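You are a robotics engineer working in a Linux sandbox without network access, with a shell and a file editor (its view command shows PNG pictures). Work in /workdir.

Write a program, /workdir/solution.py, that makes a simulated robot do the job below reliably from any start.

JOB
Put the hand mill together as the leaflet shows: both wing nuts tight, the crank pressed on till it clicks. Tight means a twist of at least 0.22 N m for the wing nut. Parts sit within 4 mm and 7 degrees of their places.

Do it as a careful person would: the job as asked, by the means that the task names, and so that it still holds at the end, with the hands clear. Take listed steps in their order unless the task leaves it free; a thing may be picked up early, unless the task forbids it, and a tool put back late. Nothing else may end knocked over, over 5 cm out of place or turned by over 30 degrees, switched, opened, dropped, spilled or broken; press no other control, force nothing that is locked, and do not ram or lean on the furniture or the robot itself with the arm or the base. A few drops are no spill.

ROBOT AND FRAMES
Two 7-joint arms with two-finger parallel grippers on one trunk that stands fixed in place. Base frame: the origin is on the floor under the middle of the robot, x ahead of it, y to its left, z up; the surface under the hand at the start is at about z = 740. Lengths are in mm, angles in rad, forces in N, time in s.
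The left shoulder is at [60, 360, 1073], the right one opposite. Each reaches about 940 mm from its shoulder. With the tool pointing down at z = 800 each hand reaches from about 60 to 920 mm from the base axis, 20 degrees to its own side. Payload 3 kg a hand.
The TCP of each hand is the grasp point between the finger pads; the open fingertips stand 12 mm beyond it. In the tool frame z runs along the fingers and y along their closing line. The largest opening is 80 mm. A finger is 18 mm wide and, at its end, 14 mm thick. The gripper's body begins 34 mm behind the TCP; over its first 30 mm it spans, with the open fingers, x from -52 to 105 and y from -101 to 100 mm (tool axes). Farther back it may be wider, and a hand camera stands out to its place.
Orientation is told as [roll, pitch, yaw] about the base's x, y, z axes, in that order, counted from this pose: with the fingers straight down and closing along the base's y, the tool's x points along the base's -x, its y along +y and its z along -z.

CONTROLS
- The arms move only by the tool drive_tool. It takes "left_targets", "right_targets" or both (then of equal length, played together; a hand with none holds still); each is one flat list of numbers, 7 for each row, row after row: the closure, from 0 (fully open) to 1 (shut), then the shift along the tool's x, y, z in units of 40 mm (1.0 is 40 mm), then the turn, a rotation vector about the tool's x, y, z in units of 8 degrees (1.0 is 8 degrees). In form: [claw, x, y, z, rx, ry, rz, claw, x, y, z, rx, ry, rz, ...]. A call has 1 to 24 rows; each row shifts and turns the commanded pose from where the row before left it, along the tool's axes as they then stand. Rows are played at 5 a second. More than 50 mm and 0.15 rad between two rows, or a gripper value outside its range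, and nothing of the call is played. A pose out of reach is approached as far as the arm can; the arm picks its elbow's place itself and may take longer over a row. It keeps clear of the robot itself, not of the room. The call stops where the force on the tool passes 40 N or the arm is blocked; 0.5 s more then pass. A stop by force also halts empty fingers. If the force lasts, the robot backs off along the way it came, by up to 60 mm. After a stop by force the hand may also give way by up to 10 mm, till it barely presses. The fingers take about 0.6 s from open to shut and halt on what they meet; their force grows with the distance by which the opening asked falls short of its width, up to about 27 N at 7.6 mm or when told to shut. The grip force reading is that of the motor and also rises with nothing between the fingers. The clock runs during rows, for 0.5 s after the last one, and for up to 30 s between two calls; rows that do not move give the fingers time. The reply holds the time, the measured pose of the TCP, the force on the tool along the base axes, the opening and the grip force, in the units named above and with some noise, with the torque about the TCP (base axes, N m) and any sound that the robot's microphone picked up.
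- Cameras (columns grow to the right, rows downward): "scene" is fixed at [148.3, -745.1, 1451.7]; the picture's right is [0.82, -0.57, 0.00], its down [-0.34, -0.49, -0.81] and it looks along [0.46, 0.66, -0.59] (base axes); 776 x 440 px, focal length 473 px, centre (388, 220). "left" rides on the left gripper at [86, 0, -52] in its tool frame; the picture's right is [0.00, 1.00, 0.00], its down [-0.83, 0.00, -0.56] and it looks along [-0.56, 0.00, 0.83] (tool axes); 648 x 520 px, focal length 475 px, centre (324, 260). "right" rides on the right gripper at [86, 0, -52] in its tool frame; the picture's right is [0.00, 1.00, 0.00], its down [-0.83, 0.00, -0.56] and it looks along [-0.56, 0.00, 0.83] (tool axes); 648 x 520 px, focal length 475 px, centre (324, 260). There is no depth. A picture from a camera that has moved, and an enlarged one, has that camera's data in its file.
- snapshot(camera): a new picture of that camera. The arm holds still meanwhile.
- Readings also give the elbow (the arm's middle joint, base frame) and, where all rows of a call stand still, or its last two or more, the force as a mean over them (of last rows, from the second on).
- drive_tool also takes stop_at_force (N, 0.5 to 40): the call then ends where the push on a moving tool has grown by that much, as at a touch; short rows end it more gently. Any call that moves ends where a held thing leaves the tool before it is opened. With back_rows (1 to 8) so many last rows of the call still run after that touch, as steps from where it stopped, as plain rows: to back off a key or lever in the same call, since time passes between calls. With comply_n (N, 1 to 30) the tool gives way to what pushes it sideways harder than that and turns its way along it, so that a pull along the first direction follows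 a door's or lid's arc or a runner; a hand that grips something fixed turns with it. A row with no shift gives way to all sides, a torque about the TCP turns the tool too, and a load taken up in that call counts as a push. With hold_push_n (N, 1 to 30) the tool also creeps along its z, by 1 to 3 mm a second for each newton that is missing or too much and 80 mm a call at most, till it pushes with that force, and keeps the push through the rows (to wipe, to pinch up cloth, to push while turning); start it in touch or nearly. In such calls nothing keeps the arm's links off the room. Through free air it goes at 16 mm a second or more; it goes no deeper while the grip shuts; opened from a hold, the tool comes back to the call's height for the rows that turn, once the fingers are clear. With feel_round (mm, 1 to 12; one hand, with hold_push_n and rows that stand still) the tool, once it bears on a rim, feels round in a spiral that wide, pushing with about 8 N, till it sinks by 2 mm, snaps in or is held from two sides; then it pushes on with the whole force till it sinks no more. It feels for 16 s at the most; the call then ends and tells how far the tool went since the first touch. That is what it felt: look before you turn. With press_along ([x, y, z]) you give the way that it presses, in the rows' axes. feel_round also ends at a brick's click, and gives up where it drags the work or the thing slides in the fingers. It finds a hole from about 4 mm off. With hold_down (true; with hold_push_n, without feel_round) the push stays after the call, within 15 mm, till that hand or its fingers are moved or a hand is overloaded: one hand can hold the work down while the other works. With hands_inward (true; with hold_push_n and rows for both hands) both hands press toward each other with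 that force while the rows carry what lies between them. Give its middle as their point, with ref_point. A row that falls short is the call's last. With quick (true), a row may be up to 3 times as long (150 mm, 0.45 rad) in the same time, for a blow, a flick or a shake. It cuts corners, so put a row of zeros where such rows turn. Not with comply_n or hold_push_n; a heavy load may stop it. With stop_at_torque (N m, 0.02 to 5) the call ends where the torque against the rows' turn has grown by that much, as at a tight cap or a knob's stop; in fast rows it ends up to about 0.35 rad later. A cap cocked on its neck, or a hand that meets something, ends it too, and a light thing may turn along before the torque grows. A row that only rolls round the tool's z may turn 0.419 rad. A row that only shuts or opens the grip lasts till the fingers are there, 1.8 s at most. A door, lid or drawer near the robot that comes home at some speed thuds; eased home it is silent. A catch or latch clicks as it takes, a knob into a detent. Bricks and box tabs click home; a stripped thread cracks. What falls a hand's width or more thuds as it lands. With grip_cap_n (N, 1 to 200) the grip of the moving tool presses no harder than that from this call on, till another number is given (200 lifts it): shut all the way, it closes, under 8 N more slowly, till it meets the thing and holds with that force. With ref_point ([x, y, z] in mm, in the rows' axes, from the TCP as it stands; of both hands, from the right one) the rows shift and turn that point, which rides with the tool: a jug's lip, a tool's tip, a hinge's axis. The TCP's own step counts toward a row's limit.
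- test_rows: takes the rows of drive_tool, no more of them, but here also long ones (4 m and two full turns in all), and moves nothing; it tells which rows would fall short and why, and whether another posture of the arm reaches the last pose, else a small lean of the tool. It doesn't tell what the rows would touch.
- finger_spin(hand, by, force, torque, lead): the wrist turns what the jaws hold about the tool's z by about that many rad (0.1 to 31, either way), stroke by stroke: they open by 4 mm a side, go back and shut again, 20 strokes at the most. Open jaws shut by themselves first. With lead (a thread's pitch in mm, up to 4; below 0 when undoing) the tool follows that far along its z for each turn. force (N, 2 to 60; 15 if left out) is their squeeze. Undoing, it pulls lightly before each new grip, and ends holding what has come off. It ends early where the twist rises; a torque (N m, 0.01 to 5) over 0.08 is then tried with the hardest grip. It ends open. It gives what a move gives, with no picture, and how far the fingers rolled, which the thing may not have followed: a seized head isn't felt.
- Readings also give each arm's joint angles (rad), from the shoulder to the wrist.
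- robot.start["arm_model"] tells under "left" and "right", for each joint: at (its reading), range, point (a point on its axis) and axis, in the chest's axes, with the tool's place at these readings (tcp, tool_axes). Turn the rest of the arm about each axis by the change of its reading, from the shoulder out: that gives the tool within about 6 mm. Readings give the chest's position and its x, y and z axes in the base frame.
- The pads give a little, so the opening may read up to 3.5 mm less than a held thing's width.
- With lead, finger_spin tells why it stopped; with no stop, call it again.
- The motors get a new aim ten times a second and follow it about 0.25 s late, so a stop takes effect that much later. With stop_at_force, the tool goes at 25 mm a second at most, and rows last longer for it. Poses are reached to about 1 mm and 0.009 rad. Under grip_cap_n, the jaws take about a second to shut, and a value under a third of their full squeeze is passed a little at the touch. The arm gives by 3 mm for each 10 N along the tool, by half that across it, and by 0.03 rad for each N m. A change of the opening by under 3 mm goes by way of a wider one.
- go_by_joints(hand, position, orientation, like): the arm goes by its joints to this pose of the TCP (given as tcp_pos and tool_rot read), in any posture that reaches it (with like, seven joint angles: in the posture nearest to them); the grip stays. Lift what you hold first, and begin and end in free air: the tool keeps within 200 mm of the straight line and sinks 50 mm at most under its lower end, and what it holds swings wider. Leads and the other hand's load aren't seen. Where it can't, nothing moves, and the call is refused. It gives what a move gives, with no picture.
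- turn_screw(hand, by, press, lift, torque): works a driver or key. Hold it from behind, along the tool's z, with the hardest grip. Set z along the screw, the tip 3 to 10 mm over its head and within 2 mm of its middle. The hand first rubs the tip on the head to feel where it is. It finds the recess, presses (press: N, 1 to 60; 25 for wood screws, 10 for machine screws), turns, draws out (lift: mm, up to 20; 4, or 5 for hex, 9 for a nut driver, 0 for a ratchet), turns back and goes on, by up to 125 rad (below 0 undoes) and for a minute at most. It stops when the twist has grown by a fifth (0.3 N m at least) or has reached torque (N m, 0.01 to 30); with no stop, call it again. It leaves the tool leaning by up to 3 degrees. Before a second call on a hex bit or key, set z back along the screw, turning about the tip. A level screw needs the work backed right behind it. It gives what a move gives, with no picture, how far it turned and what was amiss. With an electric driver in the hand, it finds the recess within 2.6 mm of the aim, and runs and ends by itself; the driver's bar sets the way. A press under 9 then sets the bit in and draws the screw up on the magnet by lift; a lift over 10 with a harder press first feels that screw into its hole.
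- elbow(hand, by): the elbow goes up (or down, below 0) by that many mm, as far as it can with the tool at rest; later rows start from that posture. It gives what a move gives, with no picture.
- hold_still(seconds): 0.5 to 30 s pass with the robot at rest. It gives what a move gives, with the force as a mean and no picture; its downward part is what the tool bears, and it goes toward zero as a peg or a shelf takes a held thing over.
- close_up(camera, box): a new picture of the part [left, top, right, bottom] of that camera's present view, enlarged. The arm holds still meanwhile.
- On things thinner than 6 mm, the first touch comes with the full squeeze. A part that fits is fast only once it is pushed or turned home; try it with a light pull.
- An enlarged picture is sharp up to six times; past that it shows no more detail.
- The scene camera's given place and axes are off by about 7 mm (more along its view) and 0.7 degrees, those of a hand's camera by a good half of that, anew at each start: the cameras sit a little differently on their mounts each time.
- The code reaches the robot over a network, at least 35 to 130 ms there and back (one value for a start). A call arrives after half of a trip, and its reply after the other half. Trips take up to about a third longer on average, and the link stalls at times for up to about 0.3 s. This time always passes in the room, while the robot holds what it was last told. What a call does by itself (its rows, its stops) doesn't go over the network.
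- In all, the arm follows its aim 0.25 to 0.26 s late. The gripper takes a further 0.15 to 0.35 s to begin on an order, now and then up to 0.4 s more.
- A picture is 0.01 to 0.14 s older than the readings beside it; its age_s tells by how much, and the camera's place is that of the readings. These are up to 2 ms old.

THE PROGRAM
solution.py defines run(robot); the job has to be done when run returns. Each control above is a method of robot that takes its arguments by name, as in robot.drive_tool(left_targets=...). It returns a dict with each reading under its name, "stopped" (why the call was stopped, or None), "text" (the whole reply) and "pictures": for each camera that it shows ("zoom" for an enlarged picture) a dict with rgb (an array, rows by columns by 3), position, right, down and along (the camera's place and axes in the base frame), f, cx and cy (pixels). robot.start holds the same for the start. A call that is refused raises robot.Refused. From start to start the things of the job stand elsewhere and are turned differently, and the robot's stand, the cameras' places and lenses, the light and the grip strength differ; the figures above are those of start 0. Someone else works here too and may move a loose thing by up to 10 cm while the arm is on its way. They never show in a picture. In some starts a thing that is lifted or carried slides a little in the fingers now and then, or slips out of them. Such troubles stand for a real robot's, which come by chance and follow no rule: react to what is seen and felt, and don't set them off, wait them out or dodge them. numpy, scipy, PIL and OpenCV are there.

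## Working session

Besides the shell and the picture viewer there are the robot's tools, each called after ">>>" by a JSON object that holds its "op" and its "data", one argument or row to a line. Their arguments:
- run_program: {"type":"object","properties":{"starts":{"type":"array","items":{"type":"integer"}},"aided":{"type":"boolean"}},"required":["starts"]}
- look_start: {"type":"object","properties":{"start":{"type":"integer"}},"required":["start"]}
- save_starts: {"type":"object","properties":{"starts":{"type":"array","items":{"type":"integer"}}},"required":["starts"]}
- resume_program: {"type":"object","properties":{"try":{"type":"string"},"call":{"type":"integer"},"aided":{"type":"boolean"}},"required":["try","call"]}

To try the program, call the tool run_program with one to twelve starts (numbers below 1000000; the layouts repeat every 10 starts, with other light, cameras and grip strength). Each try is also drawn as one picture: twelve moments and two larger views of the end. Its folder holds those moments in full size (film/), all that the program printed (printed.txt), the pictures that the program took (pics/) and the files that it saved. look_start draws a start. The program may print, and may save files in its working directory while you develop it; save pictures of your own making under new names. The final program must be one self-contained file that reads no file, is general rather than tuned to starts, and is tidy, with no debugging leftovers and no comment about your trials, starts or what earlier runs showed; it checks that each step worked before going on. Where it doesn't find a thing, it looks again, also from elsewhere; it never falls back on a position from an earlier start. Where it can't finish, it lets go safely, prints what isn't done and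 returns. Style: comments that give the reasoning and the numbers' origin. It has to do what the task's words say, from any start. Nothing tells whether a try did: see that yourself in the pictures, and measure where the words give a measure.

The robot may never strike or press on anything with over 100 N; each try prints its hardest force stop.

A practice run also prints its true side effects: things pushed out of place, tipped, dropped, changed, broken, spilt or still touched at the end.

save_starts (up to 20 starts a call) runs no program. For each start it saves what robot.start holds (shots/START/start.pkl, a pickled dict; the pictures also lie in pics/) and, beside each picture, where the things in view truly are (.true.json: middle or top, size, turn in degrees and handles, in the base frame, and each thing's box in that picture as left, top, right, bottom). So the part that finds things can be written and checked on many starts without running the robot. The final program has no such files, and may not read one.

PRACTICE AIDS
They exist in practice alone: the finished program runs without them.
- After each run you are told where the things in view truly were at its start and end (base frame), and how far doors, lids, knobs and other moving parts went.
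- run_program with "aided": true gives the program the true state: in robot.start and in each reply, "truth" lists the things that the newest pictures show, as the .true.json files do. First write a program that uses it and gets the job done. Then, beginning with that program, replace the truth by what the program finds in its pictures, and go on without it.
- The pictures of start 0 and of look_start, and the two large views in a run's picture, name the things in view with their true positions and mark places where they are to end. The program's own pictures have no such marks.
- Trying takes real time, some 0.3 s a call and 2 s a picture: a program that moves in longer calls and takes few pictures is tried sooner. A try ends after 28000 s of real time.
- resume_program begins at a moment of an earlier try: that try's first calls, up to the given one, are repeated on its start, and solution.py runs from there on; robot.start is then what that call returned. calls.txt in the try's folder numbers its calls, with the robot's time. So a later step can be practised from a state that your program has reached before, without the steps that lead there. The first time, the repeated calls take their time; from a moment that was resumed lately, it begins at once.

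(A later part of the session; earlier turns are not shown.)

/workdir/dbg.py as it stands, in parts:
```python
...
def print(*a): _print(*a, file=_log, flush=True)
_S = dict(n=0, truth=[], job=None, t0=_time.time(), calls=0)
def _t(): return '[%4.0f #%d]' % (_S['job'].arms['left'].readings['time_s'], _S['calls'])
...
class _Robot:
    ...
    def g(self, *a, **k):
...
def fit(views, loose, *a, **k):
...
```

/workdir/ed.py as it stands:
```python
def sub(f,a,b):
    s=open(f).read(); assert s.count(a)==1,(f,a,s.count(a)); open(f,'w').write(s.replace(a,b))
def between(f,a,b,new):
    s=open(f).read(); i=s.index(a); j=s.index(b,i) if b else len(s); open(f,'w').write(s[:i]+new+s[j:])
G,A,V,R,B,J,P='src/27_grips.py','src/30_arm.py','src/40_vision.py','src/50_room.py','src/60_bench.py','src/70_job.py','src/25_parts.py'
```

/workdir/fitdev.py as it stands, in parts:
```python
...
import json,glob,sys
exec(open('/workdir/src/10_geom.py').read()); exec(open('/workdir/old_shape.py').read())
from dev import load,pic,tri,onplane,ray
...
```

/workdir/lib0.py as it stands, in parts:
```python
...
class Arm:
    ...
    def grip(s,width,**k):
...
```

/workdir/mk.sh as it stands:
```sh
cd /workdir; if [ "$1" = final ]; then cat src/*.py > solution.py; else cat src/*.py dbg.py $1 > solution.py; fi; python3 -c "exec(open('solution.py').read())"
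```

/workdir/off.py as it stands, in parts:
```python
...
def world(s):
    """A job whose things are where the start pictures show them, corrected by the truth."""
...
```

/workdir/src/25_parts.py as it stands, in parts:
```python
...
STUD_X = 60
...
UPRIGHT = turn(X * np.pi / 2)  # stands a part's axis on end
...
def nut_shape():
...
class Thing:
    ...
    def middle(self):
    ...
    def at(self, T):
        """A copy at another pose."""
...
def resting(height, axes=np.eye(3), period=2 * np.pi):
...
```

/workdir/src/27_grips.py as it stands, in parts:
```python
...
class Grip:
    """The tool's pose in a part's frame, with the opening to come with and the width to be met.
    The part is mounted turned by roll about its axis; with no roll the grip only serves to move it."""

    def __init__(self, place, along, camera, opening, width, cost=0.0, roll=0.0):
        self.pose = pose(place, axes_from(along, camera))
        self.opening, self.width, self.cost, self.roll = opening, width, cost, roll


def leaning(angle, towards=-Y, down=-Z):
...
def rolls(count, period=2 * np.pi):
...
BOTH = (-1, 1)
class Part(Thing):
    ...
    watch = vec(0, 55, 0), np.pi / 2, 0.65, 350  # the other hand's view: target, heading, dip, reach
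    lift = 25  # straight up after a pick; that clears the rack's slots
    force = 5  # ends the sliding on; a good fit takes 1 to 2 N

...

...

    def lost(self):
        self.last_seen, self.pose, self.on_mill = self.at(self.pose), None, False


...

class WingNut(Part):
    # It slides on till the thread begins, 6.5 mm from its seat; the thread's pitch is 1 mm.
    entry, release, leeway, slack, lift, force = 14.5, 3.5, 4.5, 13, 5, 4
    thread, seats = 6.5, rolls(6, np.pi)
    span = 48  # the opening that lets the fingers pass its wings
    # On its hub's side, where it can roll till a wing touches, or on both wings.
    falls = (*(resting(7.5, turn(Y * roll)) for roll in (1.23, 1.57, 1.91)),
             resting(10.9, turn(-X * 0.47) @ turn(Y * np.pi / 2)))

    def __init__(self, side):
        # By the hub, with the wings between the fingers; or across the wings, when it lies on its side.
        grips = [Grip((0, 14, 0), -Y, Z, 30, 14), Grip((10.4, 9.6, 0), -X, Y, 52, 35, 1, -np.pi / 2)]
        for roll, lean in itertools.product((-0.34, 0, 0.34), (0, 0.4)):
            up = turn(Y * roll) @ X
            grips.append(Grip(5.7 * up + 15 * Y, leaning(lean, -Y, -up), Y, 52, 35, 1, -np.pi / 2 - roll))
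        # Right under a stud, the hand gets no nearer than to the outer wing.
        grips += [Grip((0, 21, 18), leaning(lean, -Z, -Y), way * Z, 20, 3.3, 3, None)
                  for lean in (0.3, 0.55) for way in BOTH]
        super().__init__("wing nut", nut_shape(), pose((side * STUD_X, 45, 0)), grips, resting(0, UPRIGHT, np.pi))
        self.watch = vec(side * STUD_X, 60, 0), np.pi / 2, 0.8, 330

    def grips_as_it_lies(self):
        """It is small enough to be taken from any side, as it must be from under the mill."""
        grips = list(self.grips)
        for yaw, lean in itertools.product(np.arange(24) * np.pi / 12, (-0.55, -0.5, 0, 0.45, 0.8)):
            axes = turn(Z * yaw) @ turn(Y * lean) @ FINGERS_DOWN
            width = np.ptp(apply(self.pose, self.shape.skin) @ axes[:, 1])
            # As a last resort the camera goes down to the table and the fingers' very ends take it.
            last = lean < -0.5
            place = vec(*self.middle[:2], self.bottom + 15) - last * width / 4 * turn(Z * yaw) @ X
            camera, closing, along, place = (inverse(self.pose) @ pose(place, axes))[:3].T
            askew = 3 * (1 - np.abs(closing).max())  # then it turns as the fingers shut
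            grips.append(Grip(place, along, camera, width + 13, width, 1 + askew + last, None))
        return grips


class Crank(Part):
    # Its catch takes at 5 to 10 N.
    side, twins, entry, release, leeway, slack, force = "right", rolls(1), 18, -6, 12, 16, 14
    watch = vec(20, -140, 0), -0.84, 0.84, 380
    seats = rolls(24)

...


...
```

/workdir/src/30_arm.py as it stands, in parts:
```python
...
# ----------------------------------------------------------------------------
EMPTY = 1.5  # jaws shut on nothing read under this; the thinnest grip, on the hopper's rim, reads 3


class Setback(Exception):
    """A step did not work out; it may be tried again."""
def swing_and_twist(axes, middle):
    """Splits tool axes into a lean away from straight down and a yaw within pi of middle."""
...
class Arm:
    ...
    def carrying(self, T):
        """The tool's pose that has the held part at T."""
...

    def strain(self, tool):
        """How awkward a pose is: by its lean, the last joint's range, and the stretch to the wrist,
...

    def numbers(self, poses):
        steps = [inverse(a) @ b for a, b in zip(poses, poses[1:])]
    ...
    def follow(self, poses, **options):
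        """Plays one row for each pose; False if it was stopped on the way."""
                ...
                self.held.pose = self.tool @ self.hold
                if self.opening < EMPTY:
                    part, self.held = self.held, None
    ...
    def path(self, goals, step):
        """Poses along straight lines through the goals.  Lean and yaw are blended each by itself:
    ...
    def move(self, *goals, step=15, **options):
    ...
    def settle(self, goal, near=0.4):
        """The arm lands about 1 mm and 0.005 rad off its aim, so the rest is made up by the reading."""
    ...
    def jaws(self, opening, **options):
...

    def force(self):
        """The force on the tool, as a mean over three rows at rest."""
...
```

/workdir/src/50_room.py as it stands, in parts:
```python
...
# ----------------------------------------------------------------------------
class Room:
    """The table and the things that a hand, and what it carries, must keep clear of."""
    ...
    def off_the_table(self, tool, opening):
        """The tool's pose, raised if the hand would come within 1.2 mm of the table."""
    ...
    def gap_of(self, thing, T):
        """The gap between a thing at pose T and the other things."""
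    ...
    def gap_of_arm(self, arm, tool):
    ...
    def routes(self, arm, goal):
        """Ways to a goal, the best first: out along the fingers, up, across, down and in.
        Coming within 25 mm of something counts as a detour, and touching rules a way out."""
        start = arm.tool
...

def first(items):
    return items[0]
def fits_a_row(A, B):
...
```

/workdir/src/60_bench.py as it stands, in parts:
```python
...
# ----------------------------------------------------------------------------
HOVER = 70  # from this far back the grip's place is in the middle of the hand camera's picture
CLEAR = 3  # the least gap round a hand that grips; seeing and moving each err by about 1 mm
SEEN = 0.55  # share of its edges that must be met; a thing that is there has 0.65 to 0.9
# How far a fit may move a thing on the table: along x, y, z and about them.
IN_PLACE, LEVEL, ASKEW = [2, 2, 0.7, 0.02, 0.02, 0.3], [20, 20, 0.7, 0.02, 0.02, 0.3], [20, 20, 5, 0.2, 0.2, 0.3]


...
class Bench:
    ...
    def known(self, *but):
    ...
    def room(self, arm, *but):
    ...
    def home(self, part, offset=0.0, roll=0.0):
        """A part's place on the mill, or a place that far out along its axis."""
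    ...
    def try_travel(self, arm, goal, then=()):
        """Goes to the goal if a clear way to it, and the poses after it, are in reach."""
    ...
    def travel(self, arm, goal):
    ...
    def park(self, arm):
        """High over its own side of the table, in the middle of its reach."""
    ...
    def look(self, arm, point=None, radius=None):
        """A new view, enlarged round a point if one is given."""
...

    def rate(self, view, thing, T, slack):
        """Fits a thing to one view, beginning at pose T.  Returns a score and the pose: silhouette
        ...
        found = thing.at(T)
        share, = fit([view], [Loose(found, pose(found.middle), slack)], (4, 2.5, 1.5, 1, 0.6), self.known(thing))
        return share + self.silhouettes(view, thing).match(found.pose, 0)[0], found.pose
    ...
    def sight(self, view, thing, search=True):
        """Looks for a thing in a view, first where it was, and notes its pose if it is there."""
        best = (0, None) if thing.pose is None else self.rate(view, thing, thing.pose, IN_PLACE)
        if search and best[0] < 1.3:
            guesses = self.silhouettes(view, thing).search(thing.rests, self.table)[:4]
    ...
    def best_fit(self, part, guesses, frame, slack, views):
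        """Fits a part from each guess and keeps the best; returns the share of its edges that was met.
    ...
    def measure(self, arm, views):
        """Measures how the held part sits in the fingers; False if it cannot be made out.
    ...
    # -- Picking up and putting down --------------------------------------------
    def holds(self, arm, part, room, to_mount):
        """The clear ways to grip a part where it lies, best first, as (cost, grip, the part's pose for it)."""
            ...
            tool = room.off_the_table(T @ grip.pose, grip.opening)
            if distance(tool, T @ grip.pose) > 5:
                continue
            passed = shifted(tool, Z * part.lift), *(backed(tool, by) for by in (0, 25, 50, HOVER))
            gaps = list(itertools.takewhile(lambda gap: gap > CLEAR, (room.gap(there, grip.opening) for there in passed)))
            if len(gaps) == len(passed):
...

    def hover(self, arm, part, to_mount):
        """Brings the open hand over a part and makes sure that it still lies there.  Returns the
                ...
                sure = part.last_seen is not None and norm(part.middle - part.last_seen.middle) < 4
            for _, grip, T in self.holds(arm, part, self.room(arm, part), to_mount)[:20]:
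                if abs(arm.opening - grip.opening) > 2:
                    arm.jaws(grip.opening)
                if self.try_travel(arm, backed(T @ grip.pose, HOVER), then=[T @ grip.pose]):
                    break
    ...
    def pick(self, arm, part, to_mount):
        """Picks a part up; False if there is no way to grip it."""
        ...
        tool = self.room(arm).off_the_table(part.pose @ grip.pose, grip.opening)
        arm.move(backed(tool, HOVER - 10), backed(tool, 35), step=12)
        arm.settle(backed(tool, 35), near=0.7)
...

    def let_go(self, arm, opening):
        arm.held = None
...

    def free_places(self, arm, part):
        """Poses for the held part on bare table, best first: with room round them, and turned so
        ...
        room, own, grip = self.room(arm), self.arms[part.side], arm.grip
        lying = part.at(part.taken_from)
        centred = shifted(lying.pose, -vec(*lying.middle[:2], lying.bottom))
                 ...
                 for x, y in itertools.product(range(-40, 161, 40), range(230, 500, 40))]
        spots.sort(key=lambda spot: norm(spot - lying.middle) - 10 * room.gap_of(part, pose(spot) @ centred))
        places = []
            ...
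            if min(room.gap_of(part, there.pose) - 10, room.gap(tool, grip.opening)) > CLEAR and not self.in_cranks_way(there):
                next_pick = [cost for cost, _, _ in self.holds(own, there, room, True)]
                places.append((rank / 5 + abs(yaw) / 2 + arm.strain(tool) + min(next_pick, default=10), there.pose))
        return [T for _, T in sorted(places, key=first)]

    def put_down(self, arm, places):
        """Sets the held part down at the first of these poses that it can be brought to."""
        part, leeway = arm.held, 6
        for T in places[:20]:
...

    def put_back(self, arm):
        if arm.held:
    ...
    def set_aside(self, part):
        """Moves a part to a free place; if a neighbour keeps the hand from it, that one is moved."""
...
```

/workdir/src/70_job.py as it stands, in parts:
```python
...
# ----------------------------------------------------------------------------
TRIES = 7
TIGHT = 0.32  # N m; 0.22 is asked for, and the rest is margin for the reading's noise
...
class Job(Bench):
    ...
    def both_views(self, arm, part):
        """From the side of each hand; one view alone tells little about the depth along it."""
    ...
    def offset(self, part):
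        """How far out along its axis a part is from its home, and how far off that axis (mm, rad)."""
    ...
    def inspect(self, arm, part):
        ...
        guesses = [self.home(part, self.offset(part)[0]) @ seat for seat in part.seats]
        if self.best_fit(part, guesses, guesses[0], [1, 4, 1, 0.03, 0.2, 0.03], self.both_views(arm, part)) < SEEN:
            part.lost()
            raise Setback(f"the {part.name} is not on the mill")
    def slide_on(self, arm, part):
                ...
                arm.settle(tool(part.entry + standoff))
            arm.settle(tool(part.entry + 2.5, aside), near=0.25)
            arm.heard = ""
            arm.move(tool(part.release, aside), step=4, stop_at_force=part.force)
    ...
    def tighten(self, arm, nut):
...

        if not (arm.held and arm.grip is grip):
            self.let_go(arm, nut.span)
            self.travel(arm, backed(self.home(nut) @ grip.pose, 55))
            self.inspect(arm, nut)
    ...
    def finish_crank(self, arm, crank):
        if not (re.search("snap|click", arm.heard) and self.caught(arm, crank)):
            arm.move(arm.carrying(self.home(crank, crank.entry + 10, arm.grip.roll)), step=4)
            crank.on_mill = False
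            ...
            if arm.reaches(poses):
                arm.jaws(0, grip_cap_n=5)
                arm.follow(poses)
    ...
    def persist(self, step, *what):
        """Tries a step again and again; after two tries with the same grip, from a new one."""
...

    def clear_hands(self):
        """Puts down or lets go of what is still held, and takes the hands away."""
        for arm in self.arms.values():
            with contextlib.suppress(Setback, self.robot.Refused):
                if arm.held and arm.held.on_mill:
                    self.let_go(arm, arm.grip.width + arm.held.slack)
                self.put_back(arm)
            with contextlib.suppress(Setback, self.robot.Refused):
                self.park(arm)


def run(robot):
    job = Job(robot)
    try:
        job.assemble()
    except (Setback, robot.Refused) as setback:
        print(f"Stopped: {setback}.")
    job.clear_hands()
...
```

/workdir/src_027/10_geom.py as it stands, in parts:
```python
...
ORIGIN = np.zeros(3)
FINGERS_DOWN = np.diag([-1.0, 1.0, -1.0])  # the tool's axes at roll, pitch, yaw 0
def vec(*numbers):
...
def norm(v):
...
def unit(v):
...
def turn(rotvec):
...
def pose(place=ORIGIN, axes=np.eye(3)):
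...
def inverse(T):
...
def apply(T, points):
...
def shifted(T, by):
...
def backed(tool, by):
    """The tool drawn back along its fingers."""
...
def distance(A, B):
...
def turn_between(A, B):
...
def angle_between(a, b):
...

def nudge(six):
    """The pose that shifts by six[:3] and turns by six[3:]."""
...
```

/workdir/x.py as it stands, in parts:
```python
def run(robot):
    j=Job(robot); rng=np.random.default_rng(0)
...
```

```bash
cd /workdir && rm -rf src_033 && cp -r src src_033 && cat > e4.py <<'E'
from ed import *
# ---- geometry
sub('src/10_geom.py','''def nudge(six):''','''def tilt_of(T):
    """How far a part's axis is from upright."""
    return angle_between(T[:3, 1], Z)


def nudge(six):''')
# ---- arm
sub(A,'''the thinnest grip, on the hopper's rim, reads 3
''','''the thinnest grip, on the hopper's rim, reads 3
REACH = 719  # from the shoulder to the wrist at most, by the arm's model
''')
between(A,'    def strain(self, tool):','    def numbers','''    def stretch(self, tool):
        """From the shoulder to the wrist, which lies 207 mm behind the TCP and 88 mm to any side."""
        x, y, z = apply(inverse(backed(tool, 207)), self.shoulder)
        return np.hypot(np.hypot(x, y) - 88, z)

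    def strain(self, tool):
        """How awkward a pose is: by its lean, the last joint's range and the stretch."""
        lean, yaw = swing_and_twist(tool[:3, :3], self.easy_yaw)
        return norm(lean) / 2 + 3 * max(abs(yaw - self.easy_yaw) - 2.4, 0) + max(self.stretch(tool) - 690, 0) / 20

''')
sub(A,'''if self.opening < EMPTY:''','''if self.opening < EMPTY or "left the tool" in (reply["stopped"] or ""):''')
sub(A,'''    def force(self):''','''    def shut(self):
        """Gently at first, so that a thing that lies askew is turned and not flicked away."""
        self.jaws(0, grip_cap_n=GENTLE)
        self.jaws(0, grip_cap_n=200)

    def force(self):''')
sub(A,'''REACH = 719''','''GENTLE = 5  # N of grip; under 8 the jaws also close slowly
REACH = 719''')
# ---- room
sub(R,'''class Room:''','''CLEAR = 3  # the least gap round a hand that grips; seeing and moving each err by about 1 mm


class Room:''')
sub(B,'''CLEAR = 3  # the least gap round a hand that grips; seeing and moving each err by about 1 mm
''','')
between(R,'        Coming within 25','def first(items)','''        Coming within 25 mm of something counts as a detour, and within 6 rules a way out,
        except at its two ends, where the hand may have to pass through a narrow place."""
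        start = arm.tool
        narrow = min(CLEAR, self.gap_of_arm(arm, start), self.gap_of_arm(arm, goal)) - 1
        ways = [[goal]]
        for out, into, rise in itertools.product((0, 40, 100), (0, 100), (0, 50, 100, 170, 250)):
            a, b = backed(start, out), backed(goal, into)
            level = max(a[2, 3], b[2, 3]) + rise
            ways.append([a, shifted(a, Z * (level - a[2, 3])), shifted(b, Z * (level - b[2, 3])), b, goal])
        waiting = []
        for length, way in sorted(((sum(map(distance, [start, *way], way)), way) for way in ways), key=first):
            while waiting and waiting[0][0] <= length:
                yield waiting.pop(0)[1]
            poses, cost = [], length
            for tool in arm.path(way, 12):
                gap, at_an_end = self.gap_of_arm(arm, tool), min(distance(tool, start), distance(tool, goal)) < 80
                if gap < (narrow if at_an_end else 6) or arm.stretch(tool) > REACH + 1:
                    break
                cost += 0.3 * max(25 - gap, 0) ** 2
                # Near things each step is a row; in free air three of them are, which is 180 mm a second.
                if gap < 40 or len(poses) < 2 or not fits_a_row(poses[-2], tool):
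                    poses.append(tool)
                else:
                    poses[-1] = tool
            else:
                waiting = sorted([*waiting, (cost, poses)], key=first)
        yield from (poses for _, poses in waiting)


''')
# ---- grips
sub(G,'''    The part is mounted turned by roll about its axis; with no roll the grip only serves to move it."""

    def __init__(self, place, along, camera, opening, width, cost=0.0, roll=0.0):
        self.pose = pose(place, axes_from(along, camera))
        self.opening, self.width, self.cost, self.roll = opening, width, cost, roll
''','''    The part is mounted turned by roll about its axis; with no roll the grip only serves to move it.
    For a low grip the fingertips go down till they touch the table."""

    def __init__(self, place, along, camera, opening, width, cost=0.0, roll=0.0, low=False):
        self.pose = pose(place, axes_from(along, camera))
        self.opening, self.width, self.cost, self.roll, self.low = opening, width, cost, roll, low
''')
sub(G,'''    lift = 25  # straight up after a pick; that clears the rack's slots
''','''    hover = 70  # from this far back the grip's place is in the middle of the hand camera's picture
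    seen = 0.55  # share of its edges that must be met on the mill
''')
sub(G,'''    def lost(self):''','''    def lifted(self, tool):
        """Straight up, which clears the rack's slots."""
        return shifted(tool, Z * 25)

    def to_set_down(self, hold):
        """How it is to be turned when it is set down."""
        return self.taken_from

    def settled(self, T):
        """The pose that it comes to when it is let go at T."""
        return T

    def lost(self):''')
between(G,'class WingNut(Part):','class Crank(Part):','''class WingNut(Part):
    # It slides on till the thread begins, 6.5 mm from its seat; the thread's pitch is 1 mm.
    entry, release, leeway, slack, hover, force = 14.5, 3.5, 4.5, 13, 45, 4
    thread, seats = 6.5, rolls(6, np.pi)
    seen = 0.7  # a bare stud and the bridge's boss alone meet up to 0.6 of its edges
    span = 48  # the opening that lets the fingers pass its wings
    rights_itself = 0.6  # rad of tilt; its weight, 8 mm up over a hub of radius 7.5, tips it over from 0.75 on
    # On its hub's side, where it can roll till a wing touches, or on both wings.
    falls = (*(resting(7.5, turn(Y * roll)) for roll in (1.23, 1.57, 1.91)),
             resting(10.9, turn(-X * 0.47) @ turn(Y * np.pi / 2)))

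    def __init__(self, side):
        # By the hub, with the wings between the fingers.  Right under a stud, the hand only gets to the outer wing.
        grips = [Grip((0, 14, 0), -Y, Z, 30, 14)]
        grips += [Grip((0, 21, 18), leaning(lean, -Z, -Y), way * Z, 20, 3.3, 4, None)
                  for lean in (0.3, 0.55) for way in BOTH]
        super().__init__("wing nut", nut_shape(), pose((side * STUD_X, 45, 0)), grips, resting(0, UPRIGHT, np.pi))
        self.watch = vec(side * STUD_X, 60, 0), np.pi / 2, 0.8, 330

    def grips_as_it_lies(self):
        """It is small enough to be taken from any side, as it must be from under the mill."""
        fallen = tilt_of(self.pose) > 0.3
        grips = [] if fallen else list(self.grips)
        skin, heading = apply(self.pose, self.shape.skin), np.arctan2(self.pose[1, 2], self.pose[0, 2])
        for yaw, lean, aside in itertools.product(heading + np.arange(24) * np.pi / 12,
                                                  (-0.55, -0.5, -0.25, 0, 0.25, 0.5, 0.8), (0, -0.3, 0.3)):
            level = turn(Z * yaw)
            axes = level @ turn(Y * lean) @ turn(X * aside) @ FINGERS_DOWN
            across = skin @ level[:, 1]
            width = np.ptp(across)
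            if fallen:
                # The pads' lowest edge goes to the wings, one of which may lie flat on the table.
                spot = vec(*apply(self.pose, (0, 15, 0))[:2], self.bottom)
                place = spot - axes @ vec(np.clip(-14 * lean, -7, 7), 0, 12)
                place += level[:, 1] * (across.min() + width / 2 - place @ level[:, 1])
            else:
                # As a last resort the camera goes down to the table and the fingers' very ends take it.
                place = vec(*self.middle[:2], self.bottom + 15) - (lean < -0.5) * width / 4 * level[:, 0]
            tool = inverse(self.pose) @ pose(place, axes)
            # Gripped askew, it turns as the fingers shut; that is harmless only round its hub.
            hub, *others = np.abs(self.pose[:3, :3].T @ level[:, 1])
            cost = 1 + min(5 * (1 - hub), 20 * (1 - max(others))) + 3 * abs(aside) + (lean < -0.5)
            if fallen:
                cost += 5 * min(tilt_of(self.stood_up(inverse(tool))), self.rights_itself)
            grips.append(Grip(tool[:3, 3], tool[:3, 2], tool[:3, 0], width + 13, width, cost, None, low=fallen))
        return grips

    def stood_up(self, hold):
        """Its pose at that lean of the hand, of those that clear the table, which has it most upright."""
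        lean = np.clip(np.arctan2(hold[0, 1], -hold[2, 1]), -0.5, 0.8)
        return pose(ORIGIN, turn(Y * lean) @ FINGERS_DOWN) @ hold

    def lifted(self, tool):
        """Back along the fingers, as the mill may be right over them."""
        return backed(tool, 20)

    def to_set_down(self, hold):
        T = self.stood_up(hold)
        return T if tilt_of(T) < self.rights_itself < tilt_of(self.taken_from) else self.taken_from

    def settled(self, T):
        if tilt_of(T) > self.rights_itself:
            return T
        return pose((*T[:2, 3], self.at(T).bottom), turn(unit(np.cross(T[:3, 1], Z)) * tilt_of(T)) @ T[:3, :3])


''')
sub(G,'"right", rolls(1), 18, -6, 12, 16, 14','"right", rolls(1), 18, -10, 16, 16, 14')
sub(G,'''    # Its catch takes at 5 to 10 N.
''','''    # Its catch takes at 5 to 10 N.  The arm, the pads and the auger give way, so it is sent well past its home.
''')
# ---- bench
sub(B,'''HOVER = 70  # from this far back the grip's place is in the middle of the hand camera's picture
''','')
sub(B,'IN_PLACE, LEVEL, ASKEW = [2, 2, 0.7, 0.02, 0.02, 0.3], [20, 20, 0.7, 0.02, 0.02, 0.3], [20, 20, 5, 0.2, 0.2, 0.3]\n',
 '''IN_PLACE, LEVEL, ASKEW = [2, 2, 0.4, 0.02, 0.02, 0.3], [20, 20, 0.7, 0.02, 0.02, 0.3], [20, 20, 5, 0.2, 0.2, 0.3]
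# The scales of a fit.  The coarse ones reach farther, but can be drawn to a neighbouring edge.
COARSE, FINE = (4, 2.5, 1.5, 1, 0.6), (1.5, 1.2, 1, 0.8, 0.6)
''')
sub(B,'def rate(self, view, thing, T, slack):','def rate(self, view, thing, T, slack, scales=COARSE):')
sub(B,'slack)], (4, 2.5, 1.5, 1, 0.6), self.known(thing))','slack)], scales, self.known(thing))')
sub(B,'''        best = (0, None) if thing.pose is None else self.rate(view, thing, thing.pose, IN_PLACE)
''','''        best = 0, None
        if thing.pose is not None:
            best = max((self.rate(view, thing, thing.pose, IN_PLACE, scales) for scales in (COARSE, FINE)), key=first)
''')
sub(B,'''            if distance(tool, T @ grip.pose) > 5:
                continue
            passed = shifted(tool, Z * part.lift), *(backed(tool, by) for by in (0, 25, 50, HOVER))
''','''            passed = [*(backed(tool, by) for by in np.linspace(0, part.hover, 4)), part.lifted(tool)]
            if distance(tool, T @ grip.pose) > (8 if grip.low else 5) or max(map(arm.stretch, passed)) > REACH:
                continue
''')
sub(B,'backed(T @ grip.pose, HOVER), then','backed(T @ grip.pose, part.hover), then')
between(B,'        arm.move(backed(tool, HOVER - 10)','    def let_go','''        arm.move(backed(tool, part.hover - 5), backed(tool, 35), step=12)
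        arm.settle(backed(tool, 35), near=0.7)
        if arm.move(tool, step=5, stop_at_force=5):
            arm.settle(tool)
        if distance(arm.tool, tool) < 3:
            if grip.low:
                arm.move(shifted(tool, -Z * 3), step=1, stop_at_force=3)
            arm.shut()
            if abs(arm.opening - grip.width) < 2.5 or (not to_mount and arm.opening > EMPTY):
                arm.held, arm.grip, arm.hold = part, grip, inverse(arm.tool) @ part.pose
                part.taken_from = part.pose
                if arm.move(part.lifted(tool), step=5, stop_at_force=15):
                    return True
                arm.move(tool, step=5, stop_at_force=10)
        self.let_go(arm, grip.opening)
        raise Setback(f"the fingers did not get hold of the {part.name}")

''')
sub(B,'lying = part.at(part.taken_from)','lying = part.at(part.to_set_down(arm.hold))')
sub(B,'spots.sort(key=lambda spot: norm(spot - lying.middle) - 10','spots.sort(key=lambda spot: norm(spot - part.middle) - 10')
sub(B,'''                next_pick = [cost for cost, _, _ in self.holds(own, there, room, True)]
                places.append((rank / 5 + abs(yaw) / 2 + arm.strain(tool) + min(next_pick, default=10), there.pose))
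''','''                next_pick = self.cost_of_pick(own, part.at(part.settled(there.pose)), room)
                places.append((rank / 5 + abs(yaw) / 2 + arm.strain(tool) + next_pick, there.pose))
''')
sub(B,'''    def free_places(self''','''    def cost_of_pick(self, arm, part, room):
        """A part that can only be moved needs a further pick, which counts 10."""
        for extra, to_mount in ((0, True), (10, False)):
            for cost, _, _ in self.holds(arm, part, room, to_mount):
                return cost + extra
        return 20

    def free_places(self''')
between(B,'        part, leeway = arm.held, 6','    def put_back','''        part, leeway, room = arm.held, 6, self.room(arm)
        for T in places[:20]:
            tool = arm.carrying(T)
            if self.try_travel(arm, shifted(tool, Z * 35), then=[tool]):
                self.measure(arm, [self.look(arm)])
                if distance(room.off_the_table(arm.carrying(T), arm.opening), arm.carrying(T)) < 4:
                    tool = arm.carrying(T)
                if arm.move(shifted(tool, Z * 26), step=5, stop_at_force=4):
                    arm.settle(shifted(tool, Z * 26), near=0.6)
                    arm.move(shifted(tool, -Z * 4), step=3, stop_at_force=3)
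                if part.bottom < part.at(T).bottom + leeway:
                    self.let_go(arm, arm.grip.opening)
                    part.pose = part.settled(shifted(T, (part.middle - part.at(T).middle) * (1, 1, 0)))
                    return
                # Something may lie there.  An early touch at a second place too means that the part hangs low.
                arm.move(shifted(arm.tool, Z * 25), step=8)
                leeway = 40
        raise Setback(f"there is no place to put the {part.name} down")

''')
# ---- job
sub(J,'TRIES = 7','TRIES = 11')
sub(J,'''        if self.best_fit(part, guesses, guesses[0], [1, 4, 1, 0.03, 0.2, 0.03], self.both_views(arm, part)) < SEEN:
''','''        share = self.best_fit(part, guesses, guesses[0], [1, 4, 1, 0.03, 0.2, 0.03], self.both_views(arm, part))
        if share < part.seen or self.offset(part)[0] < -4.5:  # it cannot be that much deeper than its home
''')
sub(J,'''            arm.settle(tool(part.entry + 2.5, aside), near=0.25)
''','''            if self.offset(part)[2] > 0.08:
                self.put_back(arm)
                raise Setback(f"the {part.name} sat too askew in the fingers to be lined up")
            arm.settle(tool(part.entry + 2.5, aside), near=0.25)
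''')
sub(J,'if not (arm.held and arm.grip is grip):\n            self.let_go(arm, nut.span)\n','if not arm.held:\n            self.let_go(arm, nut.span)\n')
sub(J,'crank.entry + 10, arm.grip.roll)), step=4)','crank.entry + 10, arm.grip.roll)), step=4, stop_at_force=crank.force)')
sub(J,'arm.jaws(0, grip_cap_n=5)','arm.jaws(0, grip_cap_n=GENTLE)')
between(J,'    def clear_hands(self):','def run(robot)','''    def clear_hands(self):
        """Takes the hands away.  What is still held is left on the mill, put on a free place or,
        failing that, lowered onto what lies under it."""
        for arm in self.arms.values():
            with contextlib.suppress(Setback, self.robot.Refused):
                if arm.held and not arm.held.on_mill:
                    self.put_back(arm)
            with contextlib.suppress(Setback, self.robot.Refused):
                if arm.held and not arm.held.on_mill:
                    arm.move(shifted(arm.tool, Z * (self.table - arm.held.bottom - 3)), step=4, stop_at_force=3)
                if arm.held:
                    self.let_go(arm, arm.grip.width + arm.held.slack)
            with contextlib.suppress(Setback, self.robot.Refused):
                self.park(arm)


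''')
E
python3 e4.py && sh mk.sh && python3 t7.py
```

```text
0 auger:3/g1; eared:2/g0*t0; hubbe:3/g0*t0; bridg:6/g0; wing :2/g0; wing :2/g0; crank:1/g1; hoppe:42/g0
1 auger:3/g1; eared:2/g0*t0; hubbe:3/g0*t0; bridg:5/g0; wing :1/g0; wing :0/g- WAY(20) ->36 [610.  80.] 7.6s; crank:0/g- WAY(9) ->76 [ 610. -500.] 0.4s; hoppe:48/g0
2 auger:3/g1; eared:3/g0*t0; hubbe:3/g0*t0; bridg:4/g1; wing :0/g- WAY(170) ->76 [730. 220.] 6.7s; wing :1/g0; crank:1/g1; hoppe:44/g0
3 auger:3/g1; eared:3/g0*t0; hubbe:2/g0*t0; bridg:4/g0; wing :0/g- WAY(52) ->67 [690. 300.] 6.0s; wing :0/g-; crank:1/g1; hoppe:32/g0
4 auger:3/g1; eared:2/g0*t0; hubbe:3/g0*t0; bridg:6/g0; wing :2/g0; wing :2/g0; crank:1/g1; hoppe:34/g0 WAY(92) ->80 [ 610. -620.] 2.4s
5 auger:3/g1; eared:3/g0*t0; hubbe:3/g0*t0; bridg:6/g0; wing :0/g-; wing :2/g0; crank:1/g1; hoppe:40/g0
6 auger:3/g1; eared:2/g0*t0; hubbe:2/g0*t15; bridg:3/g0; wing :2/g0; wing :2/g0; crank:1/g1; hoppe:17/g0
7 auger:3/g1; eared:3/g0*t0; hubbe:3/g0*t0; bridg:6/g0; wing :2/g0; wing :0/g- WAY(54) ->33 [730. 300.] 4.5s; crank:1/g1; hoppe:34/g0
8 auger:3/g1; eared:3/g0*t0; hubbe:2/g0*t0; bridg:6/g0; wing :2/g0; wing :2/g0; crank:1/g1; hoppe:44/g0
9 auger:3/g1; eared:3/g0*t0; hubbe:3/g0*t0; bridg:6/g0; wing :0/g- WAY(18) ->36 [730. 400.] 4.4s; wing :1/g0; crank:1/g1; hoppe:33/g0
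```

```bash
cd /workdir && cat > e5.py <<'E'
from ed import *
sub(G,'''    def grips_as_it_lies(self):
        return self.grips
''','''    def ways_to_grip(self, to_mount):
        """Grips, each with that one of the part's like poses to which it belongs."""
        return [(grip, self.pose @ twin) for grip in self.grips for twin in self.twins
                if grip.roll is not None or not to_mount]
''')
sub(G,'''    def grips_as_it_lies(self):
        """It is small enough to be taken from any side, as it must be from under the mill."""
        fallen = tilt_of(self.pose) > 0.3
        grips = [] if fallen else list(self.grips)
''','''    def ways_to_grip(self, to_mount):
        return super().ways_to_grip(to_mount) + [(grip, self.pose) for grip in (() if to_mount else self.grips_all_round())]

    def grips_all_round(self):
        """It is small enough to be taken from any side, as it must be from under the mill."""
        fallen = tilt_of(self.pose) > 0.3
''')
sub(G,'''            grips.append(Grip(tool[:3, 3], tool[:3, 2], tool[:3, 0], width + 13, width, cost, None, low=fallen))
        return grips
''','''            yield Grip(tool[:3, 3], tool[:3, 2], tool[:3, 0], width + 13, width, cost, None, low=fallen)
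''')
between(B,'    def holds(self','    def hover(self','''    def holds(self, arm, part, room, to_mount, count=20):
        """The best clear ways to grip a part where it lies, as (cost, grip, the part's pose for it)."""
        ways, clear = [], []
        for grip, T in part.ways_to_grip(to_mount):
            if (T @ grip.pose)[2, 2] < -0.1:
                change = turn_between(T, self.home(part, 0, grip.roll)) if to_mount else 0
                ways.append((grip.cost + arm.strain(T @ grip.pose) + 0.6 * change, grip, T))
        for cost, grip, T in sorted(ways, key=first):
            tool = room.off_the_table(T @ grip.pose, grip.opening)
            passed = [*(backed(tool, by) for by in np.linspace(0, part.hover, 4)), part.lifted(tool)]
            if distance(tool, T @ grip.pose) > (8 if grip.low else 5) or max(map(arm.stretch, passed)) > REACH:
                continue
            gaps = list(itertools.takewhile(lambda gap: gap > CLEAR, (room.gap(there, grip.opening) for there in passed)))
            if len(gaps) == len(passed):
                clear.append((cost - min(*gaps, 20) / 15, grip, T))
                if len(clear) == count:
                    break
        return sorted(clear, key=first)

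''')
sub(B,'self.room(arm, part), to_mount)[:20]:','self.room(arm, part), to_mount):')
sub(B,'in self.holds(arm, part, room, to_mount):\n                return cost','in self.holds(arm, part, room, to_mount, count=3):\n                return cost')
E
python3 e5.py && sh mk.sh && python3 t7.py && cat > t16.py <<'E'
exec(open('off.py').read())
from multiprocessing import Pool
def one(a):
    s,k,r,n=a; rng=np.random.default_rng(n)
    j=world(s); p=j.parts[k]; rests=(*p.rests,*p.falls)
    for q in j.parts[:k]: q.pose=j.home(q); q.on_mill=q.done=True
    arm=j.arms['left']; room=j.room(arm,p); rest,per=rests[r]
    for _ in range(200):
        xy=(*rng.normal((60 if k==5 else -60,65),45),-140)
        T=pose(apply(j.mill.pose,xy),turn(Z*rng.uniform(0,7)))@shifted(rest,-apply(rest,p.shape.middle)*(1,1,0))
        if room.gap_of(p,T)>4 and xy[0]>-125: break
    p.pose=T
    def ok(a,m,*b): return [(c,g) for c,g,T in j.holds(a,p,j.room(a,p,*b),m) if abs(swing_and_twist((T@g.pose)[:3,:3],a.easy_yaw)[1]-a.easy_yaw)<2.7]
    if ok(arm,True): return 'direct',xy,0
    for a in j.arms.values():
        h=ok(a,False)
        if h: return a.side+('-up' if r and tilt_of(p.stood_up(inverse(h[0][1].pose)))<.6 else '')+('-wing' if h[0][1].width<5 else ''),xy,h[0][0]
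    return ('neighbour' if any(ok(arm,False,q) for q in j.parts[k+1:] if distance(q.pose,T)<250) else 'none'),xy,0
if __name__=='__main__':
    import collections
    with Pool(2) as P:
        for k,r in ((4,0),(5,0),(4,1),(5,3)):
            t0=time.time(); R=P.map(one,[((0,2,3,5,6,8,9)[n%7],k,r,n+100*r) for n in range(56)])
            print(k,r,dict(collections.Counter(x[0] for x in R)),'none:',[np.round(x[1][:2]).astype(int).tolist() for x in R if x[0]=='none'],'costs',np.percentile([x[2] for x in R if x[2]],[20,50,80,100]),'%.0fs'%(time.time()-t0),flush=True)
E
OMP_NUM_THREADS=1 python3 t16.py
```

```text
0 auger:3/g1; eared:2/g0*t0; hubbe:3/g0*t0; bridg:6/g0; wing :2/g0; wing :2/g0; crank:1/g1; hoppe:20/g0
1 auger:3/g1; eared:2/g0*t0; hubbe:3/g0*t0; bridg:5/g0; wing :1/g0; wing :0/g- WAY(10) ->36 [610.  80.] 1.4s; crank:0/g- WAY(9) ->76 [ 610. -500.] 0.4s; hoppe:20/g0
2 auger:3/g1; eared:3/g0*t0; hubbe:3/g0*t0; bridg:4/g1; wing :0/g- WAY(20) ->76 [730. 220.] 1.2s; wing :1/g0; crank:1/g1; hoppe:20/g0
3 auger:3/g1; eared:3/g0*t0; hubbe:2/g0*t0; bridg:4/g0; wing :0/g- WAY(20) ->67 [690. 300.] 1.0s; wing :0/g-; crank:1/g1; hoppe:20/g0
4 auger:3/g1; eared:2/g0*t0; hubbe:3/g0*t0; bridg:6/g0; wing :2/g0; wing :2/g0; crank:1/g1; hoppe:20/g0 WAY(20) ->80 [ 610. -620.] 0.9s
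5 auger:3/g1; eared:3/g0*t0; hubbe:3/g0*t0; bridg:6/g0; wing :0/g-; wing :2/g0; crank:1/g1; hoppe:20/g0
6 auger:3/g1; eared:2/g0*t0; hubbe:2/g0*t15; bridg:3/g0; wing :2/g0; wing :2/g0; crank:1/g1; hoppe:17/g0
7 auger:3/g1; eared:3/g0*t0; hubbe:3/g0*t0; bridg:6/g0; wing :2/g0; wing :0/g- WAY(20) ->33 [730. 300.] 0.7s; crank:1/g1; hoppe:20/g0
8 auger:3/g1; eared:3/g0*t0; hubbe:2/g0*t0; bridg:6/g0; wing :2/g0; wing :2/g0; crank:1/g1; hoppe:20/g0
9 auger:3/g1; eared:3/g0*t0; hubbe:3/g0*t0; bridg:6/g0; wing :0/g- WAY(9) ->36 [730. 400.] 0.7s; wing :1/g0; crank:1/g1; hoppe:20/g0
4 0 {'left': 46, 'none': 3, 'direct': 5, 'left-wing': 2} none: [[-51, 41], [-29, 21], [-38, 44]] costs [0.8 0.9 1.1 3.9] 25s
5 0 {'left': 41, 'right': 3, 'direct': 4, 'none': 8} none: [[10, 32], [142, -74], [-4, 23], [74, 18], [39, 37], [34, 37], [65, 29], [98, -69]] costs [0.8 1.1 2.4 5.1] 25s
4 1 {'left-up': 27, 'left': 28, 'none': 1} none: [[-52, 29]] costs [3.4 3.9 4.6 7.5] 22s
5 3 {'none': 15, 'left-up': 15, 'left': 25, 'right': 1} none: [[47, 23], [78, -8], [59, 36], [11, 50], [18, 39], [32, 40], [24, 39], [24, 26], [52, 19], [70, 37], [118, -27], [36, 27], [90, 40], [-19, 42], [22, 38]] costs [3.7 3.9 5.5 8.8] 30s
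```

```bash
cd /workdir && cat > t17.py <<'E'
exec(open('t16.py').read().split("if __name__")[0])
_g=WingNut.grips_all_round
def g2(self):
    for g in _g(self):
        yield g
        for s in BOTH:
            h=copy.copy(g); h.pose=g.pose@pose(Y*s*(40-g.width/2-5)); h.opening=80; h.cost+=3; yield h
WingNut.grips_all_round=g2
exec("if __name__"+open('t16.py').read().split("if __name__")[1].replace('(4,0),(5,0),(4,1),(5,3)','(4,0),(5,0),(5,3)'))
E
OMP_NUM_THREADS=1 python3 t17.py
```

```text
4 0 {'left': 47, 'direct': 5, 'none': 1, 'left-wing': 2, 'neighbour': 1} none: [[-29, 21]] costs [0.8 0.9 1.1 6.5] 34s
5 0 {'left': 43, 'right': 2, 'direct': 4, 'none': 7} none: [[10, 32], [142, -74], [-4, 23], [39, 37], [34, 37], [65, 29], [98, -69]] costs [0.8 1.1 2.4 6.7] 51s
5 3 {'none': 14, 'left-up': 16, 'left': 25, 'right': 1} none: [[47, 23], [78, -8], [59, 36], [11, 50], [18, 39], [32, 40], [24, 39], [24, 26], [52, 19], [118, -27], [36, 27], [90, 40], [-19, 42], [22, 38]] costs [3.7 3.9 5.7 8.8] 59s
```

```bash
cd /workdir && cat > t18.py <<'E'
exec(open('off.py').read())
from multiprocessing import Pool
def one(a):
    s,xy=a; rng=np.random.default_rng(1)
    j=world(s); p=j.parts[5]
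    for q in j.parts[:5]: q.pose=j.home(q); q.on_mill=q.done=True
    c=apply(j.mill.pose,(*xy,-140)); room=j.room(j.arms['left'],p); out=[]
    for n in range(4000):
        yaw,lean,aside=rng.uniform(-np.pi,np.pi),rng.uniform(-.6,.92),rng.uniform(-.5,.5)
        axes=turn(Z*yaw)@turn(Y*lean)@turn(X*aside)@FINGERS_DOWN
        T=pose(c-axes@vec(np.clip(-14*lean,-7,7),0,12),axes); t=room.off_the_table(T,44)
        if distance(t,T)>10: continue
        g=room.gap(t,44)
        if g>2:
            g=min(g,room.gap(backed(t,20),44),room.gap(backed(t,45),44))
            if g>2: out.append((round(min(a.stretch(t) for a in j.arms.values())),round(min(a.stretch(backed(t,45)) for a in j.arms.values())),round(yaw,2),round(lean,2),round(aside,2),round(float(g),1)))
    out.sort(key=lambda o:o[1])
    return s,xy,len(out),sum(o[1]<719 for o in out),sum(o[0]<719 for o in out),out[:2]
with Pool(2) as P:
    for r in P.map(one,[(s,xy) for s in (0,) for xy in [[47, 23], [78, -8], [59, 36], [11, 50], [18, 39], [32, 40], [24, 26], [70, 37], [118, -27], [90, 40], [-19, 42],[-38,44],[-52,29],[60,48],[0,49]]]): print(*r)
E
OMP_NUM_THREADS=1 python3 t18.py
```

```text
0 [47, 23] 0 0 0 []
0 [78, -8] 25 0 2 [(706, 719, 2.78, -0.53, -0.06, 5.2), (712, 726, 2.22, -0.49, 0.23, 2.7)]
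0 [59, 36] 0 0 0 []
0 [11, 50] 1 1 1 [(630, 614, -1.48, -0.57, -0.12, 2.5)]
0 [18, 39] 0 0 0 []
0 [32, 40] 0 0 0 []
0 [24, 26] 0 0 0 []
0 [70, 37] 21 1 1 [(658, 634, 2.07, 0.72, 0.26, 2.2), (734, 733, -2.39, -0.56, 0.1, 2.8)]
0 [118, -27] 300 106 124 [(639, 628, 2.81, -0.02, -0.2, 4.7), (653, 647, 3.09, -0.04, -0.18, 5.2)]
0 [90, 40] 102 20 24 [(663, 635, 2.03, 0.85, 0.19, 4.9), (665, 636, 2.02, 0.77, 0.16, 5.1)]
0 [-19, 42] 0 0 0 []
0 [-38, 44] 0 0 0 []
0 [-52, 29] 0 0 0 []
0 [60, 48] 5 0 0 [(721, 719, -2.39, -0.56, 0.1, 3.0), (734, 737, -2.6, -0.57, 0.15, 2.4)]
0 [0, 49] 1 1 1 [(622, 605, -1.48, -0.57, -0.12, 2.5)]
```

```bash
cd /workdir && cat > nutdrops.py <<'E'


# dev: the test itself opens the fingers on the nuts again and again, to practise the recovery
_getattr = _Robot.__getattr__
def _ga(self, name):
    call = _getattr(self, name)
    if name != 'drive_tool': return call
    def drive(**k):
        j = _S['job']; rng = _S.setdefault('rng', np.random.default_rng(int(self.start['pictures']['left']['rgb'].sum())))
        key = 'left_targets' if 'left_targets' in k else 'right_targets'; arm = j.arms[key[:-8]]
        if isinstance(arm.held, WingNut) and _S.get('drop') is not None:
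            n = len(k[key]) // 7
            if n > 3 and _S['drop'] < n:
                r = call(**{**k, key: k[key][:7 * max(int(_S['drop']), 1)]}); _S['drop'] = None
                c = 1 - min(r[arm.side + '_opening'] + 10, 80) / 80
                rows = k[key][-7:]; call(**{key: [c, *rows[1:]] * 4 + [c, 0, 0, 0, 0, 0, 0] * 2})
                r = call(**{key: [1, 0, 0, 0, 0, 0, 0]})
                print(_t(), 'LET SLIP', arm.held.name, r[arm.side + '_tcp_pos'], r[arm.side + '_opening'])
                return r
            _S['drop'] -= n * (n > 3)
        return call(**k)
    return drive
_Robot.__getattr__ = _ga
def _take(self, nut):
    arm = self.arms['left']
    if not self.pick(arm, nut, True):
        self.set_aside(nut); raise Setback('had to be moved first')
def _assemble(self):
    self.persist(self.find_mill, [self.view(self.arms[side], self.robot.start["pictures"][side]) for side in ("right", "left")])
    self.persist(self.survey)
    for part in self.parts[3:]: self.persist(self.make_room, part)
    for part in self.parts[:4]: self.persist(self.mount, part)
    nuts = self.parts[4:6]; arm = self.arms['left']; rng = _S['rng']
    for k in range(DROPS + 2):
        if not nuts: break
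        nut = nuts[k % len(nuts)]; t0 = arm.readings['time_s']
        try: self.persist(self._take, nut)
        except Setback as e:
            print(_t(), '#### UNRECOVERED', e); nuts.remove(nut); continue
        print(_t(), '#### in hub grip after %.0f s' % (arm.readings['time_s'] - t0))
        try:
            if k >= DROPS: self.put_back(arm); continue
            if rng.random() < AT_MILL:
                self.travel(arm, arm.carrying(self.home(nut, nut.entry + 16)))
            else:
                self.travel(arm, pose(apply(self.mill.pose, (rng.uniform(-20, 120), rng.uniform(150, 300), rng.uniform(-40, 20))), turn(Z * rng.uniform(-2, 0)) @ turn(Y * rng.uniform(0.8, 1.3)) @ turn(X * rng.uniform(-.3, .3)) @ FINGERS_DOWN @ turn(Z * rng.choice([0, .7, 1.2]))))
            arm.held = None; arm.jaws(26); arm.follow([arm.tool] * 3); print(_t(), 'LET SLIP', nut.middle); nut.lost()
            self.let_go(arm, 30)
        except Setback as e: print('dev:', e)
Job._take = _take; Job.assemble = _assemble
E
(echo "DROPS=6; AT_MILL=0.3"; cat nutdrops.py) > x.py; sh mk.sh x.py; sed -i 's/if _S\[.calls.\] > 2000/if _S["calls"] > 3000/' dbg.py; sh mk.sh x.py
```

```text
(no output)
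```

>>> {"op": "run_program", "data": {
  "starts": [71,79,72,76],
  "aided": true
}}

```text
start 71: the program ran to its end; ended at 780 s after 611 calls; force stops 0; side effects: none; picture: runs/037_start71/film.png
truly, at the start (base frame, mm): mill auger middle [680.0, 192.0, 758.0], turned 24.0 degrees; eared grinding plate middle [910.0, 178.0, 787.0], turned 0.0 degrees; hubbed grinding plate middle [910.0, 253.0, 786.0], turned 121.0 degrees; mill bridge middle [648.0, -4.0, 750.0], turned 90.0 degrees; mill hopper middle [775.0, -390.0, 782.0], turned 115.0 degrees; wing nut middle [780.0, 205.0, 751.0], turned -25.0 degrees; wing nut middle [606.0, -60.0, 751.0], turned 26.0 degrees; mill crank middle [596.0, -394.0, 752.0], turned 179.0 degrees
truly, at the end (base frame, mm): mill auger middle [650.0, -179.0, 879.0], turned 2.0 degrees; eared grinding plate middle [650.0, -126.0, 879.0], turned 106.0 degrees; hubbed grinding plate middle [650.0, -109.0, 878.0], turned 0.0 degrees; mill bridge middle [650.0, -102.0, 879.0], turned 90.0 degrees; mill hopper middle [775.0, -390.0, 782.0], turned 115.0 degrees; wing nut middle [732.0, 281.0, 751.0], turned -129.0 degrees; wing nut middle [610.0, 279.0, 751.0], turned 51.0 degrees; mill crank middle [610.0, -500.0, 752.0], turned 179.0 degrees
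Trying again: had to be moved first.
Trying again: had to be moved first.
Not done: wing nut, wing nut, crank, hopper

start 79: the program ran to its end; ended at 1442 s after 1067 calls; force stops 0; side effects: none; picture: runs/037_start79/film.png
truly, at the start (base frame, mm): mill auger middle [591.0, 399.0, 758.0], turned 4.0 degrees; eared grinding plate middle [910.0, 378.0, 787.0], turned 0.0 degrees; hubbed grinding plate middle [910.0, 453.0, 786.0], turned 121.0 degrees; mill bridge middle [633.0, 252.0, 750.0], turned 104.0 degrees; mill hopper middle [722.0, -117.0, 782.0], turned -27.0 degrees; wing nut middle [646.0, 119.0, 751.0], turned 12.0 degrees; wing nut middle [820.0, 315.0, 751.0], turned -98.0 degrees; mill crank middle [609.0, -293.0, 752.0], turned 160.0 degrees
truly, at the end (base frame, mm): mill auger middle [650.0, 21.0, 879.0], turned 2.0 degrees; eared grinding plate middle [650.0, 74.0, 879.0], turned 84.0 degrees; hubbed grinding plate middle [650.0, 91.0, 878.0], turned 0.0 degrees; mill bridge middle [650.0, 98.0, 879.0], turned 90.0 degrees; mill hopper middle [722.0, -117.0, 782.0], turned -27.0 degrees; wing nut middle [692.0, 440.0, 746.0], turned 47.0 degrees; wing nut middle [820.0, 243.0, 746.0], turned -159.0 degrees; mill crank middle [609.0, -293.0, 752.0], turned 160.0 degrees
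t.
Trying again: had to be moved first.
Trying again: had to be moved first.
Trying again: had to be moved first.
Trying again: the wing nut slipped out of the fingers.
Trying again: the wing nut slipped out of the fingers.
Trying again: the wing nut slipped out of the fingers.
Trying again: had to be moved first.
Trying again: had to be moved first.
Trying again: had to be moved first.
Trying again: had to be moved first.
Trying again: had to be moved first.
Trying again: the wing nut slipped out of the fingers.
Trying again: had to be moved first.
Not done: wing nut, wing nut, crank, hopper

start 72: the program ran to its end; ended at 997 s after 796 calls; force stops 1, the hardest at 40 N; side effects: none; picture: runs/037_start72/film.png
truly, at the start (base frame, mm): mill auger middle [611.0, 302.0, 758.0], turned -32.0 degrees; eared grinding plate middle [910.0, 278.0, 787.0], turned 0.0 degrees; hubbed grinding plate middle [910.0, 353.0, 786.0], turned 121.0 degrees; mill bridge middle [746.0, 64.0, 750.0], turned 96.0 degrees; mill hopper middle [809.0, -251.0, 782.0], turned 15.0 degrees; wing nut middle [717.0, 133.0, 751.0], turned 10.0 degrees; wing nut middle [593.0, 109.0, 751.0], turned -99.0 degrees; mill crank middle [589.0, -306.0, 752.0], turned 177.0 degrees
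truly, at the end (base frame, mm): eared grinding plate middle [650.0, -26.0, 879.0], turned 98.0 degrees; hubbed grinding plate middle [650.0, -9.0, 878.0], turned 180.0 degrees; mill bridge middle [650.0, -2.0, 879.0], turned 90.0 degrees; mill hopper middle [809.0, -251.0, 782.0], turned 15.0 degrees; wing nut middle [730.0, 179.0, 746.0], turned 16.0 degrees; wing nut middle [610.0, 381.0, 751.0], turned -106.0 degrees; mill crank middle [589.0, -306.0, 752.0], turned 177.0 degrees
Trying again: had to be moved first.
Trying again: had to be moved first.
Trying again: had to be moved first.
Trying again: had to be moved first.
Trying again: had to be moved first.
Trying again: had to be moved first.
Trying again: had to be moved first.
Trying again: had to be moved first.
Trying again: had to be moved first.
Trying again: had to be moved first.
Not done: wing nut, wing nut, crank, hopper

start 76: the program ran to its end; ended at 1262 s after 912 calls; force stops 1, the hardest at 40 N; side effects: none; picture: runs/037_start76/film.png
truly, at the start (base frame, mm): mill auger middle [610.0, 287.0, 758.0], turned 3.0 degrees; eared grinding plate middle [960.0, 228.0, 787.0], turned 0.0 degrees; hubbed grinding plate middle [960.0, 303.0, 786.0], turned 121.0 degrees; mill bridge middle [740.0, 26.0, 750.0], turned 90.0 degrees; mill hopper middle [796.0, -176.0, 782.0], turned 39.0 degrees; wing nut middle [814.0, 117.0, 751.0], turned 159.0 degrees; wing nut middle [715.0, 265.0, 751.0], turned -33.0 degrees; mill crank middle [740.0, -338.0, 752.0], turned 166.0 degrees
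truly, at the end (base frame, mm): eared grinding plate middle [700.0, -76.0, 879.0], turned 94.0 degrees; hubbed grinding plate middle [700.0, -59.0, 878.0], turned 0.0 degrees; mill bridge middle [700.0, -52.0, 879.0], turned 90.0 degrees; mill hopper middle [796.0, -176.0, 782.0], turned 39.0 degrees; wing nut middle [699.0, 331.0, 751.0], turned -136.0 degrees; wing nut middle [660.0, 89.0, 746.0], turned -147.0 degrees; mill crank middle [740.0, -338.0, 752.0], turned 166.0 degrees
Trying again: had to be moved first.
Trying again: had to be moved first.
Trying again: had to be moved first.
Trying again: had to be moved first.
Trying again: had to be moved first.
Trying again: had to be moved first.
Trying again: had to be moved first.
Trying again: had to be moved first.
Trying again: had to be moved first.
Trying again: had to be moved first.
Trying again: had to be moved first.
Trying again: had to be moved first.
Trying again: had to be moved first.
Trying again: had to be moved first.
Not done: wing nut, wing nut, crank, hopper
```

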